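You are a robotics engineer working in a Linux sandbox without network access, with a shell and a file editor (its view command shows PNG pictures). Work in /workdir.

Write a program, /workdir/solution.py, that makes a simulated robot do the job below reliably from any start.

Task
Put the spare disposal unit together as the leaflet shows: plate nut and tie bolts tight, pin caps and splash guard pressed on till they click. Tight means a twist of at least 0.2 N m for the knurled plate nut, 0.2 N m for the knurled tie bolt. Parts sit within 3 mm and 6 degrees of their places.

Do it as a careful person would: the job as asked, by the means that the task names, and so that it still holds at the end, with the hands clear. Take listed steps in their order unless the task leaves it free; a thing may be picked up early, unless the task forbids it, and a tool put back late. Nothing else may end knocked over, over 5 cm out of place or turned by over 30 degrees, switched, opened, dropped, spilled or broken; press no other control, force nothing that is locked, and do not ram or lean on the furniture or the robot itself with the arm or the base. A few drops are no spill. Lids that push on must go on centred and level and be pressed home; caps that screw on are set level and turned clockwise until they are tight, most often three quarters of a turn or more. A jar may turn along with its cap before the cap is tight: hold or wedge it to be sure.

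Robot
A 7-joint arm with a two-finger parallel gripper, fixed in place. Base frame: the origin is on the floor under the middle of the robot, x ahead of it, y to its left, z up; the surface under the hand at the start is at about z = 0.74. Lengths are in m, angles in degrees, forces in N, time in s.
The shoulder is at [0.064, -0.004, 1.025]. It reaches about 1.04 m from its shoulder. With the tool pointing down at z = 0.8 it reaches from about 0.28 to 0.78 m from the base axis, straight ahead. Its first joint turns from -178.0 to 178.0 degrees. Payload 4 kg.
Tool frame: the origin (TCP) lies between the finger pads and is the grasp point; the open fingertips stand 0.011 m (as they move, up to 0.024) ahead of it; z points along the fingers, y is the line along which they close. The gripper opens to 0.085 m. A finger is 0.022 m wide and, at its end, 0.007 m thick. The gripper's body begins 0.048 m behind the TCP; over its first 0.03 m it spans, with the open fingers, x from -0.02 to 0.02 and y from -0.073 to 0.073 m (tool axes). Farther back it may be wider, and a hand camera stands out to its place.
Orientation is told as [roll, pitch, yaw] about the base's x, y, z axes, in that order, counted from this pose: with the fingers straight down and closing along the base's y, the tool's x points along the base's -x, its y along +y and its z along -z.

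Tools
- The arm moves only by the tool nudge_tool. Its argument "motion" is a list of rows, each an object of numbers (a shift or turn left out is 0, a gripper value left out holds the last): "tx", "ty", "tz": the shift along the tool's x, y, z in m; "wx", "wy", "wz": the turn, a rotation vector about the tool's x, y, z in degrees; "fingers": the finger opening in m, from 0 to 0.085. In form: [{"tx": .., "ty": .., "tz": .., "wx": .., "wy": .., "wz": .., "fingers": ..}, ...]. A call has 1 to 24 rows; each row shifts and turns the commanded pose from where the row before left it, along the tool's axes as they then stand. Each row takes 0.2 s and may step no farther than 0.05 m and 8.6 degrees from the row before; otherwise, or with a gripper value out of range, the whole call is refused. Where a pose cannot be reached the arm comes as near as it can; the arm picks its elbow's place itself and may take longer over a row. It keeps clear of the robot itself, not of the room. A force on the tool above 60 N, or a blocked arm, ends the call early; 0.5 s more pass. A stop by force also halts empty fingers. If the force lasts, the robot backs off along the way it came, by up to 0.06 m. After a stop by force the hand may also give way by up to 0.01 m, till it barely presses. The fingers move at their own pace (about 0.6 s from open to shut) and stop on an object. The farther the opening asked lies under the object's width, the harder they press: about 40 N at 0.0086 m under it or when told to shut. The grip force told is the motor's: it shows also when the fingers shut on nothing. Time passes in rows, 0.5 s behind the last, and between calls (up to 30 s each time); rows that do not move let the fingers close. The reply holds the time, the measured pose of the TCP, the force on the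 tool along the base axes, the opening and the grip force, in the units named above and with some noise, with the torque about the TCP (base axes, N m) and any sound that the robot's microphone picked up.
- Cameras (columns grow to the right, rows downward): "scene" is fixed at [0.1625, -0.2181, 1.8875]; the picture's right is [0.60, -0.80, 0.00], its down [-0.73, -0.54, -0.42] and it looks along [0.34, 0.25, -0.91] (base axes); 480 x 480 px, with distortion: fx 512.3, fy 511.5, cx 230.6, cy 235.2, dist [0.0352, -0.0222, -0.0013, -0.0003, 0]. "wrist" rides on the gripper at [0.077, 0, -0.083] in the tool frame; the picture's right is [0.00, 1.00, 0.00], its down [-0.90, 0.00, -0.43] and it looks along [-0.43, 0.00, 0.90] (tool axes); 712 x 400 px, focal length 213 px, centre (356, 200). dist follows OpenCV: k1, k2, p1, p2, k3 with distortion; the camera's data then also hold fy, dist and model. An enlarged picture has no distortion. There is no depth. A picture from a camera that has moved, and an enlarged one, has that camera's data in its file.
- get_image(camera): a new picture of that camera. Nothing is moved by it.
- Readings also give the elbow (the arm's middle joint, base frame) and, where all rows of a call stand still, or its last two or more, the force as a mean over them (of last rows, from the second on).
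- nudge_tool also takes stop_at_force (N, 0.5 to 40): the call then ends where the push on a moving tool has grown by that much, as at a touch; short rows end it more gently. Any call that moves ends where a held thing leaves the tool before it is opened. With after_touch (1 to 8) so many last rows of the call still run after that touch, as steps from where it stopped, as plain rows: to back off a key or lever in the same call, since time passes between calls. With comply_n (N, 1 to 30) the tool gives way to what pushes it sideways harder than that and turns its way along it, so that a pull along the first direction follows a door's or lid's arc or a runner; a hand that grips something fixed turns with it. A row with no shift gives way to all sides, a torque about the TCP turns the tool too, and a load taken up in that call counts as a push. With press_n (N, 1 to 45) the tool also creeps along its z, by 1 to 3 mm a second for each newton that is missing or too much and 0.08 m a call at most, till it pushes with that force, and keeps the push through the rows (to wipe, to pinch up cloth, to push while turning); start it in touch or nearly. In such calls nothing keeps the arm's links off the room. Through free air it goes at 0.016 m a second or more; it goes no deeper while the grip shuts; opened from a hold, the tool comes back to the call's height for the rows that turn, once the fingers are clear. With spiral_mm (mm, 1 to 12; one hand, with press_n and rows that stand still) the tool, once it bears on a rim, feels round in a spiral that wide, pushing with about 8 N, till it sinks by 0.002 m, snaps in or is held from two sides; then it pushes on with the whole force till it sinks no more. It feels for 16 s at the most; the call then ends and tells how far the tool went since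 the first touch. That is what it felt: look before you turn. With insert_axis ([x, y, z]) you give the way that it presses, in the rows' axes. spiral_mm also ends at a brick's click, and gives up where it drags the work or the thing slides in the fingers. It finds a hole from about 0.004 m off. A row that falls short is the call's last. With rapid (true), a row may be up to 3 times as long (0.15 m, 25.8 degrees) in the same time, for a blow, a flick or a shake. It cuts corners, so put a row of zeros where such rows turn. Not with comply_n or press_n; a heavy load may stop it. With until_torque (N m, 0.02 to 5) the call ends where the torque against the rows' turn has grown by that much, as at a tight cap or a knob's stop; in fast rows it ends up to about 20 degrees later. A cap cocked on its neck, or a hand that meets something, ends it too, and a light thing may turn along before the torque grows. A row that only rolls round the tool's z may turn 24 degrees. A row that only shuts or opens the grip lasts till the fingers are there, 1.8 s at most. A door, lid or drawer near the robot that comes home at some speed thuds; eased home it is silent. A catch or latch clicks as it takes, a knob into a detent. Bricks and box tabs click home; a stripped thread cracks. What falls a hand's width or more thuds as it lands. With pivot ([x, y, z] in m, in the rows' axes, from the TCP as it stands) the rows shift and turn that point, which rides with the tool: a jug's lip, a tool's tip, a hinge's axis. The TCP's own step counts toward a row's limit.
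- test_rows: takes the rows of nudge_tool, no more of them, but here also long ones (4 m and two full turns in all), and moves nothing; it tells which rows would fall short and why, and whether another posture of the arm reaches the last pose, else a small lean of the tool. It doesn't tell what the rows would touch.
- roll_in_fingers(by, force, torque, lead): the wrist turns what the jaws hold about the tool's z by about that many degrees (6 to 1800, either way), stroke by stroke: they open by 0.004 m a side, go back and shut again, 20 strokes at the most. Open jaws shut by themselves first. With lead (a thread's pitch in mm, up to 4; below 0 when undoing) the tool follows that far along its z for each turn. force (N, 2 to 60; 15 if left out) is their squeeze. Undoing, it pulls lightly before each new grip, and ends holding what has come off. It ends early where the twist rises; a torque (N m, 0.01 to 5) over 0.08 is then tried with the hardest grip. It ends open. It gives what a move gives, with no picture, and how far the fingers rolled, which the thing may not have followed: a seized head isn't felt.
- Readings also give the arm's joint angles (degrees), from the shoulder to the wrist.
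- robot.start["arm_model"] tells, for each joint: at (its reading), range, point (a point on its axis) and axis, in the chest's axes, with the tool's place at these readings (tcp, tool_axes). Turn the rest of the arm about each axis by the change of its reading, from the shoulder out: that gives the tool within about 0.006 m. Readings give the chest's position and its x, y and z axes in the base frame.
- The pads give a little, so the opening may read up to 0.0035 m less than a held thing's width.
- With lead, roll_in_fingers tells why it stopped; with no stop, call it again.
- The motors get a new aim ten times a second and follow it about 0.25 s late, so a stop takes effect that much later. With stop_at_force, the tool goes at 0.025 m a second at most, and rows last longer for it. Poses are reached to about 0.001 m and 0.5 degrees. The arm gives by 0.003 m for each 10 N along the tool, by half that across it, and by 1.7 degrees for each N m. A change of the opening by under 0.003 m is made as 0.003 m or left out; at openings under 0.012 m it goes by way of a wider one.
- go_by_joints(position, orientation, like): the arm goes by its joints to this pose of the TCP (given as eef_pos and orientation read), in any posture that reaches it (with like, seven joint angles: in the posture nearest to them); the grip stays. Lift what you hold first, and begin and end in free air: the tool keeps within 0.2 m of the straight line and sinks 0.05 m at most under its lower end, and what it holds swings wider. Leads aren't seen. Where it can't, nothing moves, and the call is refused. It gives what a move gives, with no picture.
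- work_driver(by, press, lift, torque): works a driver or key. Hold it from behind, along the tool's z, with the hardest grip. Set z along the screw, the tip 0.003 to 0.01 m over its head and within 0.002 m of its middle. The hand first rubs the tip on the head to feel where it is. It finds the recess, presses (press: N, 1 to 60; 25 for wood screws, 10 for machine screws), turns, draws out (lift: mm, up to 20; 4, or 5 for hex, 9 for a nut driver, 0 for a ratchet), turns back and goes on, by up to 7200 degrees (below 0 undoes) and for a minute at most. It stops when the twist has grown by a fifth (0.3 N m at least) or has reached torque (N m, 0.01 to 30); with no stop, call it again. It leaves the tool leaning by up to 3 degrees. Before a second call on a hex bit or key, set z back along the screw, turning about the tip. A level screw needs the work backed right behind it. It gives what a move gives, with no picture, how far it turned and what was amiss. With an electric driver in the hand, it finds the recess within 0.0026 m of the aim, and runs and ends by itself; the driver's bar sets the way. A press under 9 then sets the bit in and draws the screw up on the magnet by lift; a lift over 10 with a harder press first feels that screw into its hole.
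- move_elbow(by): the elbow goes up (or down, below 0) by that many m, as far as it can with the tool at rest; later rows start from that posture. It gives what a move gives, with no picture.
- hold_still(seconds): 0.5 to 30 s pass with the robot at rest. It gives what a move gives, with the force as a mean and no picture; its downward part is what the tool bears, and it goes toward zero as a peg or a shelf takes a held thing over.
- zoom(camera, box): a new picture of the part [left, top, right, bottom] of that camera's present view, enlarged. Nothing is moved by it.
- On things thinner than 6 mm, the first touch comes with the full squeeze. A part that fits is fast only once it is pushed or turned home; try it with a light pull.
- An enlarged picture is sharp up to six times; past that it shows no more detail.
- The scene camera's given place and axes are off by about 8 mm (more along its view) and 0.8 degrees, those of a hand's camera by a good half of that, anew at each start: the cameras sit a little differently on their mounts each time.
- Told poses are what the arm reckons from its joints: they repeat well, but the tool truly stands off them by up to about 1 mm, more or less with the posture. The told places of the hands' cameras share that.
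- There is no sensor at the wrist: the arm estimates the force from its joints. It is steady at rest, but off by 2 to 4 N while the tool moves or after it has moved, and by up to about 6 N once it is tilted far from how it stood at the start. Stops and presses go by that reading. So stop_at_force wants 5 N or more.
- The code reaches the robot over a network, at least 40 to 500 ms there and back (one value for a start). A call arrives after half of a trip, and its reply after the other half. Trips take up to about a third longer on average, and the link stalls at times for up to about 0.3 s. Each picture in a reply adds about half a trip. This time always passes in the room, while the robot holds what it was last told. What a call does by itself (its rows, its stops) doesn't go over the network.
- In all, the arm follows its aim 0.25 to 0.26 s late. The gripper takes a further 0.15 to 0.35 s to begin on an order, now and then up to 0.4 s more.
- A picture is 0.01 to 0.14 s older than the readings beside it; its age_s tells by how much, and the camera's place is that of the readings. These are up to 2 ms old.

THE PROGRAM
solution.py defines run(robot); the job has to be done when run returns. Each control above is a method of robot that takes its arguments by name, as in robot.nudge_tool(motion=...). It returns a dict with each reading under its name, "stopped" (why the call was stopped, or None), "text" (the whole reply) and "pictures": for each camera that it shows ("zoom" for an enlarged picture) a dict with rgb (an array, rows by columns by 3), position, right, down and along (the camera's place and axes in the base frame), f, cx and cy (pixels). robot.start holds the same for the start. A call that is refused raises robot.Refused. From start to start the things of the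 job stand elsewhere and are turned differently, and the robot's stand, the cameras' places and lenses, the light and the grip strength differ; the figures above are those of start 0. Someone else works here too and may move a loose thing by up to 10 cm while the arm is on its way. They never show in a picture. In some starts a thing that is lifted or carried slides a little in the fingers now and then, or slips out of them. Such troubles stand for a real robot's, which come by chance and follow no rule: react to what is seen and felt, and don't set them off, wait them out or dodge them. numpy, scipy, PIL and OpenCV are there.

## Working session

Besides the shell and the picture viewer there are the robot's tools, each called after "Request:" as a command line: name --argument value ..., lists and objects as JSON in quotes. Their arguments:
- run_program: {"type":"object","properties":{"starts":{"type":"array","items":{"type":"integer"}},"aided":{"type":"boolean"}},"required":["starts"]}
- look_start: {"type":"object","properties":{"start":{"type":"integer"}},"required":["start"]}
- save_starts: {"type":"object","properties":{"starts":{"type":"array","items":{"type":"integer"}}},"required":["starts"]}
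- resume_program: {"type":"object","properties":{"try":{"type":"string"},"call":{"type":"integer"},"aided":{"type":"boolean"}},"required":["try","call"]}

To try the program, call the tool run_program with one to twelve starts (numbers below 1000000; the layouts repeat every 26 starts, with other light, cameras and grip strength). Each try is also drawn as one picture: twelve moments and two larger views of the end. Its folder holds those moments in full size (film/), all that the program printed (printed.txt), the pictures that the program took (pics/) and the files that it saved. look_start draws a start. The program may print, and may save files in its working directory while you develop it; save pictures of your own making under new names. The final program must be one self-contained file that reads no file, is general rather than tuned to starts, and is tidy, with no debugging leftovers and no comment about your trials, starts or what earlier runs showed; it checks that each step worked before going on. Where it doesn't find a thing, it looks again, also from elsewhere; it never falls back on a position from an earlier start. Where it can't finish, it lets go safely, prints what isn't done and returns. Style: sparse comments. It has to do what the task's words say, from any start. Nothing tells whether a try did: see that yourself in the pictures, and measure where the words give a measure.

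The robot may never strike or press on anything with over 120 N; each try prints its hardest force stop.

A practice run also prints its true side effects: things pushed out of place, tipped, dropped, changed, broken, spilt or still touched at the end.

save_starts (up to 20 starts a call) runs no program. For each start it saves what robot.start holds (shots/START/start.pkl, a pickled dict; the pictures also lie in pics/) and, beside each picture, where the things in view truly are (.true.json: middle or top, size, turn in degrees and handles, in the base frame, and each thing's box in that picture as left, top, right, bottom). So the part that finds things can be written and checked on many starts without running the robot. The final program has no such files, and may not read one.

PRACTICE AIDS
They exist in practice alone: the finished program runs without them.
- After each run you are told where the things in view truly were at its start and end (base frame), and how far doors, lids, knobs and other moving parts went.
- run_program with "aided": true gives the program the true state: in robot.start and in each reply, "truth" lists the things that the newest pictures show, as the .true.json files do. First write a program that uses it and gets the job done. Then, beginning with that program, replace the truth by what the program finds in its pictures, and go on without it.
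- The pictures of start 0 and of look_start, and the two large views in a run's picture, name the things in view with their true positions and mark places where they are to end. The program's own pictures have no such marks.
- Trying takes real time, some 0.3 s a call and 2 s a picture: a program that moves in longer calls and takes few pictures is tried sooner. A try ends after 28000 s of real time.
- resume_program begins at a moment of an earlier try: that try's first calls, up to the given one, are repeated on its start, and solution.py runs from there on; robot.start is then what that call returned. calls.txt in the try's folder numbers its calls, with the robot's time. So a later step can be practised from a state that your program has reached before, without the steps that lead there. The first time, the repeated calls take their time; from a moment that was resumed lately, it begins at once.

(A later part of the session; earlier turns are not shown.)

```bash
cd /workdir && cat dev/x_log.py dev/build.sh dev/tr.sh dev/ed.py dev/lib.py dev/t_plan.py; ls runs | tail -20
```

```text
# ================= development logging (not part of the final program)
import pickle,time,sys,traceback,os
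np.set_printoptions(precision=2,suppress=True,linewidth=200)
_out=open('out.txt','w');_n=[0];_truth=[[]];_t0=time.time()
_print=print
def P(*a): _print(*a,file=_out,flush=True)
def print(*a):
    P(*a)
    if not str(a[0]).startswith('DEPTH'): _print(*a)
def fmt(T): return f"{np.round(T[:3,3],2)} tilt {tilt_of(T):.1f} yaw {bearing(T[:,0]):.1f}"
class Spy:
    def __init__(s,r): s.r=r;s.start=r.start;s.Refused=r.Refused
    def __getattr__(s,name):
        def f(**a):
            try: r=getattr(s.r,name)(**a)
            except s.r.Refused as e: P('   REFUSED',name,e);raise
            _n[0]+=1
            if r.get('truth'): _truth[0]=r['truth']
            if name not in('zoom','get_image'):
                m=a.pop('motion',None);a=a if name!='go_by_joints' else {}
                o=(f"{len(m)} rows"+(f" f={m[0]['fingers']*1000:.1f}" if 'fingers' in m[0] else '') if m else name)
                extra=[l for l in r['text'].split('\n') if l.split(':')[0] not in('clock','eef_pos','orientation','force','torque','grip_width','gripper_force','joint angles','elbow','chest position','chest axes','mean force','truth',"joints allow a turn about the tool's z of") and l.strip()]
                P(f"   #{_n[0]} t={r['clock']:.0f} {o} {a or ''} -> {np.round(1000*np.array(r['eef_pos']),1)} F{r['force']} w={r['grip_width']*1000:.1f}/{r['gripper_force']:.0f} j3={r['joint angles'][2]:.0f} j7={r['joint angles'][6]:.0f}",'| '.join(extra).replace(": the force on the tool changed by as much as was asked; the commanded pose now lies on the row's line, as far along as the tool got",' (force)')[:400],'STOP' if r['stopped'] else '',r.get('heard') or '')
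            return r
        return f
def _draw(v,sh,T):
    im=v.rgb.copy();Pn,uv,n=v.outline(sh,T)
    if len(Pn):
        d,w=v.match(uv,n,3)
        for p,ok in zip(uv,(abs(d)<1.5)&(w>.4)):
            cv2.circle(im,tuple(int(x) for x in np.round(p*8)),8,(0,255,0) if ok else (255,0,255),-1,cv2.LINE_AA,3)
    return im
def _err(kind,shape,R):
    if kind not in PARTS: return ''
    Q=apply(R,shape.points);m=apply(R,(shape.points.min(0)+shape.points.max(0))/2)
    E=[m-1000*np.array(t['centre']) for t in _truth[0] if PARTS[kind].name in t['name']]
    return f"err={np.round(min(E,key=np.linalg.norm),1)}" if E else ''
_fit=fit;_fits=[]
def fit(views,shape,T,*a,**k):
    R=_fit(views,shape,T,*a,**k)
    st=[f.name for f in traceback.extract_stack()]
    if 'take_stock' not in st and 'calibrate' not in st and 'detect' not in st:
        kind=next((k for k,s in SHAPES.items() if s is shape),'?');v=views[-1]
        who=[s for s in st if s not in('fit','settle','wrapped','<listcomp>','<genexpr>','<lambda>')][-1]
        ag=agreement(v,shape,R,max(1.5,0.35*v.f/np.linalg.norm(R[:3,3]-v.camera[:3,3])))
        A=v.tool[:3,:3]
        P(f" fit#{_n[0]} {who} {kind} {fmt(R)} d={R[:3,3]-T[:3,3]} tool d={(R[:3,3]-T[:3,3])@A} r={rotvec(R[:3,:3]@T[:3,:3].T)@A} ag={ag:.2f} n={len(v.outline(shape,R)[0])}",_err(kind,shape,R))
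        im=_draw(v,shape,R);cv2.putText(im,f"{_n[0]} {who} {kind} {ag:.2f}",(5,20),0,.7,(255,255,0),2)
        cv2.imwrite(f"f{_n[0]:03d}_{kind}{'b'*bool(_fits and _fits[-1]['n']==_n[0])}.jpg",im[...,::-1])
        if _fits and _fits[-1]['n']==_n[0]: return R
        _fits.append(dict(png=cv2.imencode('.png',v.rgb)[1],n=_n[0],who=who,kind=kind,T0=T,T=R,camera=v.camera,tool=v.tool,f=v.f,centre=v.centre,screens=[(next((k for k,s in SHAPES.items() if s is x[0]),'fingers'),x[1]) for x in v.screens],opening=_job[0].arm.opening,truth=_truth[0]))
    return R
_job=[None]
def _wrap(cls,name,after=None):
    if not hasattr(cls,name): return
    f=getattr(cls,name)
    def wrapped(self,*a,**k):
        _job[0]=self;t=time.time()
        if not after: P(f"== {name}",*[getattr(x,'kind',x) for x in a if isinstance(x,(str,Thing,int,float))],f'(call {_n[0]}, real {time.time()-_t0:.0f})')
        try: r=f(self,*a,**k)
        except Trouble as e: P(' TROUBLE in',name,e);raise
        if after: after(self,r,time.time()-t,*a)
        return r
    wrapped.__name__=name;setattr(cls,name,wrapped)
def _plan(self,r,t,thing,*a):
    if r is None: return P(f' plan {thing.kind} None {t:.1f}s')
    a,b=thing.T@inv(r.grasp),r.seat@inv(r.grasp)
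    P(f' plan {thing.kind} {fmt(thing.T)} pick lean {180-tilt_of(a):.0f} q={self.arm.joints(a).round()} place lean {180-tilt_of(b):.0f} q={np.round(self.arm.joints(b) if self.arm.joints(b) is not None else 0)} {t:.1f}s')
def _stock(self,r,t,*a):
    new=[x for x in self.things if not hasattr(x,'told')]
    for x in new: x.told=1
    P(f' stock {t:.1f}s',*[f"{x.kind}{np.round(x.middle).astype(int)}" for x in new],'missing',self.missing())
_wrap(Job,'plan',_plan);_wrap(Bench,'take_stock',_stock)
_wrap(Bench,'calibrate',lambda s,r,t,*a:P(' calib',s.camera.correction[:3,3],rotvec(s.camera.correction[:3,:3]),fmt(s.the('motor').T)))
for _m in('install','tighten','search','set_down','regrasp','press','recover'): _wrap(Job,_m)
STEPS[:]=[(getattr(Job,a.__name__),k,p) for a,k,p in STEPS]
_inst=Job.carry_out;_step=[0]
def _state(job): return dict(things=[dict(t.__dict__,shape=None) for t in job.things],X=job.camera.correction,off=job.camera.offsets,aim=job.arm.aim,step=_step[0],n=_n[0],rest={k:v for k,v in job.__dict__.items() if k not in('arm','camera','scene','things','held')})
def _install(self,*a,**k):
    pickle.dump(_state(self),open(f'state{_n[0]}.pkl','wb'))
    if _step[0]>=LAST: raise SystemExit
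    r=_inst(self,*a,**k);_step[0]+=1
    P(' truth',[(np.round(1000*np.array(t['centre'])).tolist(),t.get('turn_deg',t.get('yaw'))) for t in _truth[0] if PARTS[a[1]].name in t['name']])
    return r
Job.carry_out=_install
RESUME=None;LAST=99
_run=run
def run(robot):
    spy=Spy(robot)
    if RESUME:
        d=os.path.dirname(RESUME);S=pickle.load(open(RESUME,'rb'));now=robot.start
        spy.start=dict(pickle.load(open(d+'/start.pkl','rb')));_n[0]=S['n'];_step[0]=S['step']
        def survey(job):
            job.arm.call('hold_still',seconds=0.5);job.arm.aim=S['aim'];job.__dict__.update(S['rest']);job.camera.correction=S['X'];job.camera.offsets=S['off']
            for t in S['things']:
                x=Thing(t['kind'],t['T']);x.__dict__.update(t,shape=x.shape);job.things.append(x)
        Job.survey=survey;del STEPS[:S['step']]
    pickle.dump(dict(spy.start),open('start.pkl','wb'))
    try: _run(spy)
    except SystemExit: pass
    except Exception: P(traceback.format_exc());_print(traceback.format_exc()[-100:])
    pickle.dump(_fits,open('fits.pkl','wb'))
    P('END real',time.time()-_t0,'cpu',time.process_time())
#!/bin/sh
# build.sh            -> final program;  build.sh dev ['RESUME=..;LAST=..'] -> with logging
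cd /workdir; cat src/*.py > solution.py
if [ "$1" = dev ]; then cat dev/x_log.py >> solution.py; echo "$2" >> solution.py; fi
python -c "compile(open('/workdir/solution.py').read(),'s','exec')"
#!/bin/sh
# tr.sh run [lines before] [max troubles] [skip]
python - "$@" <<'P'
import sys,re
a=sys.argv[1:];L=open(f'/workdir/runs/{a[0]}/out.txt').read().split('\n');b=int(a[1]) if len(a)>1 else 5;m=int(a[2]) if len(a)>2 else 2;k=int(a[3]) if len(a)>3 else 0
I=[i for i,l in enumerate(L) if ('TROUBLE' in l or 'REFUSED' in l or 'Traceback' in l) and 'TROUBLE' not in L[i-1] and 'REFUSED' not in L[i-1]]
print('>>',a[0],len(I),'troubles');last=-1
for i in I[k:k+m]:
    for l in L[max(last+1,i-b):i+1]:
        l=re.sub(r" tool d=.*? r=",' r=',l);l=re.sub(r"\{'stop_at_force': (\d+)\}",r'sf\1',l);print(re.sub(r' +',' ',l)[:200])
    last=i;print('--')
P
def sub(f,a,b,n=1):
    f='/workdir/'+(f if '/' in f else __import__('glob').glob('src/'+f+'*',root_dir='/workdir')[0])
    s=open(f).read(); assert s.count(a)==n,(f,a,s.count(a)); open(f,'w').write(s.replace(a,b))

def cut(f,a,b,new):
    import glob
    f=glob.glob('/workdir/src/'+f+'*')[0];s=open(f).read();i=s.index(a);j=s.index(b,i) if b else len(s);old=s[i:j]
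    open(f,'w').write(s[:i]+new+s[j:]);return old
import glob,json,sys,pickle,os
for _f in sorted(glob.glob('/workdir/src/*.py')): exec(compile(open(_f).read(),_f,'exec'))
np.set_printoptions(precision=2,suppress=True,linewidth=170)
def loadpic(f):
    p=json.load(open(f[:-4]+'.json'));p['rgb']=cv2.imread(f)[...,::-1].copy();return p
def draw(v,items,scale=1):
    im=cv2.resize(v.rgb,None,fx=scale,fy=scale,interpolation=cv2.INTER_CUBIC)
    for sh,T in items:
        P,uv,n=v.outline(sh,T)
        if not len(P): continue
        d,w=v.match(uv,n,3)
        for p,ok in zip(uv,(abs(d)<1.5)&(w>.4)):
            cv2.circle(im,tuple(int(x) for x in np.round(((p+.5)*scale-.5)*8)),9,(0,255,0) if ok else (255,0,255),-1,cv2.LINE_AA,3)
    return im
def sheet(ims,cols,out='/tmp/a.png',scale=1):
    h=max(i.shape[0] for i in ims);w=max(i.shape[1] for i in ims)
    M=np.zeros((h*((len(ims)+cols-1)//cols),w*cols,3),np.uint8)
    for k,i in enumerate(ims): M[k//cols*h:k//cols*h+i.shape[0],k%cols*w:k%cols*w+i.shape[1]]=i
    if scale!=1: M=cv2.resize(M,None,fx=scale,fy=scale,interpolation=cv2.INTER_AREA)
    cv2.imwrite(out,M[...,::-1])
def loadfits(run):
    out=[]
    for d in sorted(glob.glob('/workdir/runs/'+run)):
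        if os.path.exists(d+'/fits.pkl'):
            for f in pickle.load(open(d+'/fits.pkl','rb')): f['run']=d.split('/')[-1];out.append(f)
    return out
def fitview(f):
    C=f['camera']
    rgb=cv2.imdecode(f['png'],1) if 'png' in f else cv2.imread(f"/workdir/runs/{f['run']}/pics/{f['n']-f.get('off',0):03d}_zoom.png")[...,::-1].copy()
    return View(dict(rgb=rgb,f=f['f'],cx=f['centre'][0]+.5,cy=f['centre'][1]+.5,position=C[:3,3]/1000,right=C[:3,0],down=C[:3,1],along=C[:3,2]),tool=f['tool'],
      screens=[(finger_shape(f['opening']),T,.6) if k=='fingers' else (SHAPES[k],T,.4) for k,T in f['screens']])
class FakeRobot:
    class Refused(Exception): pass
    def __init__(s,run): s.start=pickle.load(open(f'/workdir/runs/{run}/start.pkl','rb'))
def loadjob(run,k=None):
    fs=sorted(glob.glob(f'/workdir/runs/{run}/state*.pkl'),key=lambda f:int(f.split('state')[-1][:-4]))
    S=pickle.load(open(fs[-1 if k is None else k],'rb'));job=Job(FakeRobot(run))
    job.arm.aim=S['aim'];job.__dict__.update(S['rest']);job.camera.correction=S['X'];job.camera.offsets=S['off']
    for t in S['things']:
        x=Thing(t['kind'],t['T']);x.__dict__.update(t,shape=x.shape);job.things.append(x)
    return job
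"""Dry run of the job on a kinematic stand-in, with perfect sight."""
import lib
from lib import *
import time,traceback
from t_find import NAMES
lib.fit=lambda v,s,T,*a,**k:T; lib.scan=lambda v,s,P,*a,**k:P[0]; lib.shown=lambda *a:1.; lib.likeness=lib.colour_share=lambda *a:2.
class V:
    def __init__(s,T): s.tool=s.camera=T;s.screens=[0]
class Fake(FakeRobot):
    def __init__(s):
        super().__init__('012_start0');s.a=Arm(s);s.T=s.a.tool;s.w=85.;s.n=0;s.q=s.start['joint angles'];s.worst=99
    def rep(s,**k):
        s.n+=1;q=s.a.joints(s.T);s.q=s.q if q is None else q.tolist();s.worst=min(s.worst,s.a.room(s.T))
        return dict({'eef_pos':s.T[:3,3]/1000,'orientation':Rotation.from_matrix(s.T[:3,:3]@DOWN).as_euler('xyz',degrees=True),'grip_width':s.w/1000,'gripper_force':30,'joint angles':s.q,'stopped':None,'heard':'snap','force':[0,0,0]},**k)
    def nudge_tool(s,motion,**k):
        assert 1<=len(motion)<=24
        for r in motion:
            s.T=s.T@pose([1000*r[x] for x in('tx','ty','tz')],rot([r[x] for x in('wx','wy','wz')]));s.w=1000*r.get('fingers',s.w/1000)
            if 'fingers' in r and traceback.extract_stack()[-4].name=='pick': s.w=sys._getframe(3).f_locals['width']
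        return s.rep()
    def hold_still(s,**k): return s.rep()
    def go_by_joints(s,position,orientation,like):
        s.T=pose(1000*np.array(position),Rotation.from_euler('xyz',orientation,degrees=True).as_matrix()@DOWN);return s.rep()
    def roll_in_fingers(s,**k): return s.rep(stopped='the twist rose')
def world(n,rng,REAL):
    L=[]
    for f in glob.glob(f'/workdir/shots/{n}/pics/*.true.json'):
        j=json.load(open(f));L+=[t for t in (j if isinstance(j,list) else j['things']) if not any(t['centre']==u['centre'] for u in L)]
    by=lambda k:[t for t in L if NAMES.get(t['name'])==k]
    if n in(3,14,18): x,y,a={3:(625,0,-90),14:(398,405,-45),18:(336,548,-45)}[n];M=pose([x,y,TABLE],rotz(a))
    elif by('motor'): t=by('motor')[0];M=pose([1000*t['centre'][0],1000*t['centre'][1],TABLE],rotz(t['yaw']))@pose([-5,14,0])
    elif by('block'): t=by('block')[0];M=pose([1000*t['centre'][0],1000*t['centre'][1],TABLE],rotz(t['yaw']))@pose([-200,145,0])
    else: return None
    W=[Thing('motor',M),Thing('block',pose([*(1000*np.array(by('block')[0]['centre'][:2])),TABLE],rotz(by('block')[0]['yaw'])) if by('block') else M@pose([200,-145,0])),Thing('leaflet',M@pose([-275,170,0]))]
    real=pickle.load(open('/workdir/dev/bolts.pkl','rb')).get(n) if REAL else None
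    if real: W+=[Thing('bolt',T) for T in real]
    for k in PARTS:
        for t in by(k) if not(real and k=='bolt') else ():
            c=1000*np.array(t['centre'][:2])
            if k=='gasket': W+=[Thing('rack',pose([*c,TABLE])),Thing(k,pose([*c,TABLE+12]))];continue
            for i in range(30):
                a=rng.uniform(0,360) if k=='bolt' else t['yaw']
                T=rest(k,c+(polar(37,a)[:2] if k=='bolt' else polar(15,a+90)[:2] if k=='hopper' else 0),a,TILTS[k][0]);x=Thing(k,T)
                if min(o.clearance(np.c_[x.points,0*x.points[:,0]]) for o in W)>3: break
            W.append(x)
    for k in sorted(PARTS,key=lambda k:-SHAPES[k].ball[1]):
        while sum(t.kind==k for t in W)<COUNTS.get(k,1):
            x=Thing(k,rest(k,apply(M,[rng.uniform(-430,430),rng.uniform(-190,130),0])[:2],rng.uniform(0,360),TILTS[k][0]))
            if min(o.clearance(np.array([[*x.middle,x.shape.ball[1]]])) for o in W)>10 and np.linalg.norm(x.middle[:2])<850: W.append(x)
    return W
def one(n):
    W=world(n%20,np.random.default_rng(n),n<20)
    if W is None: return f'{n} no data'
    r=Fake();job=Job(r);job.things=W;job.camera.look=lambda *a,**k:V(r.T);log=[]
    feet=np.vstack([t.points[t.points[:,2]<TABLE+30,:2] for t in W]);job.table=cv2.convexHull(feet.astype(np.float32));job.area=cv2.convexHull(np.vstack([feet,job.arm.shoulder[:2]]).astype(np.float32))
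    lib.print=lambda *a:None;sd=job.set_down
    job.set_down=lambda R:(log.append('detour:'+job.held.kind),sd(R))
    ins=job.insert;job.insert=lambda s,e:(job.held.kind=='bolt' and log.append(f'{s.base.kind[0]}{180-tilt_of(e@inv(job.grasp)):.0f}/{job.clearance([e@inv(job.grasp)],33,job.held):.0f}'),ins(s,e))[1]
    def search(*a): raise Trouble('search')
    job.search=search;t0=time.time()
    for a,k,p in STEPS:
        t=time.time()
        try: a(job,k,p)
        except Trouble as e: log.append(f'FAIL {a.__name__} {k} {e} @{traceback.extract_tb(e.__traceback__)[-2].name} {np.round(job.lost.get(k,0))}');break
        if time.time()-t>3: log.append(f'{k}:{time.time()-t:.0f}s')
    return f'{n} calls {r.n} room {r.worst:.0f} cpu {time.time()-t0:.0f} '+' '.join(log)
if __name__=='__main__':
    from multiprocessing import Pool
    cv2.setNumThreads(1)
    for r in Pool(2).imap(one,eval(sys.argv[1])): print(r,flush=True)
008_start0
008_start19
008_start2
008_start4
008_start7
008_start9
009_start0
010_start0
011_start0
011_start4
011_start7
012_start0
012_start4
012_start7
013_start12
013_start18
013_start19
013_start2
013_start7
013_start9
```

```bash
cd /workdir && grep -n -i "trouble" runs/013_start9/out.txt | head -30; grep -n -i "trouble" runs/013_start12/out.txt | head -30
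```

```text
155: TROUBLE in install a move fell short (stopped in row 4: the held thing left the tool; the commanded pose is now the measured one)
411: TROUBLE in install it is not where it was
504: TROUBLE in install the hand has no room there
508: TROUBLE in set_down there is no free way for the arm
509: TROUBLE in recover there is no free way for the arm
512: TROUBLE in install there is no free way for the arm
528: TROUBLE in install it is not where it was
591: TROUBLE in install the hand has no room there
597: TROUBLE in set_down a move was refused (it found no way there; nothing moved)
598: TROUBLE in recover a move was refused (it found no way there; nothing moved)
605: TROUBLE in install it is not where it was
317: TROUBLE in install a move was refused (it found no way there; nothing moved)
338: TROUBLE in install a move was refused (it found no way there; nothing moved)
343: TROUBLE in set_down a move fell short (the held thing left the tool; the commanded pose is now the measured one)
344: TROUBLE in recover a move fell short (the held thing left the tool; the commanded pose is now the measured one)
351: TROUBLE in install it is not where it was
383: TROUBLE in install it is not seen in its place
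399: TROUBLE in install a move was refused (it found no way there; nothing moved)
420: TROUBLE in install a move was refused (it found no way there; nothing moved)
```

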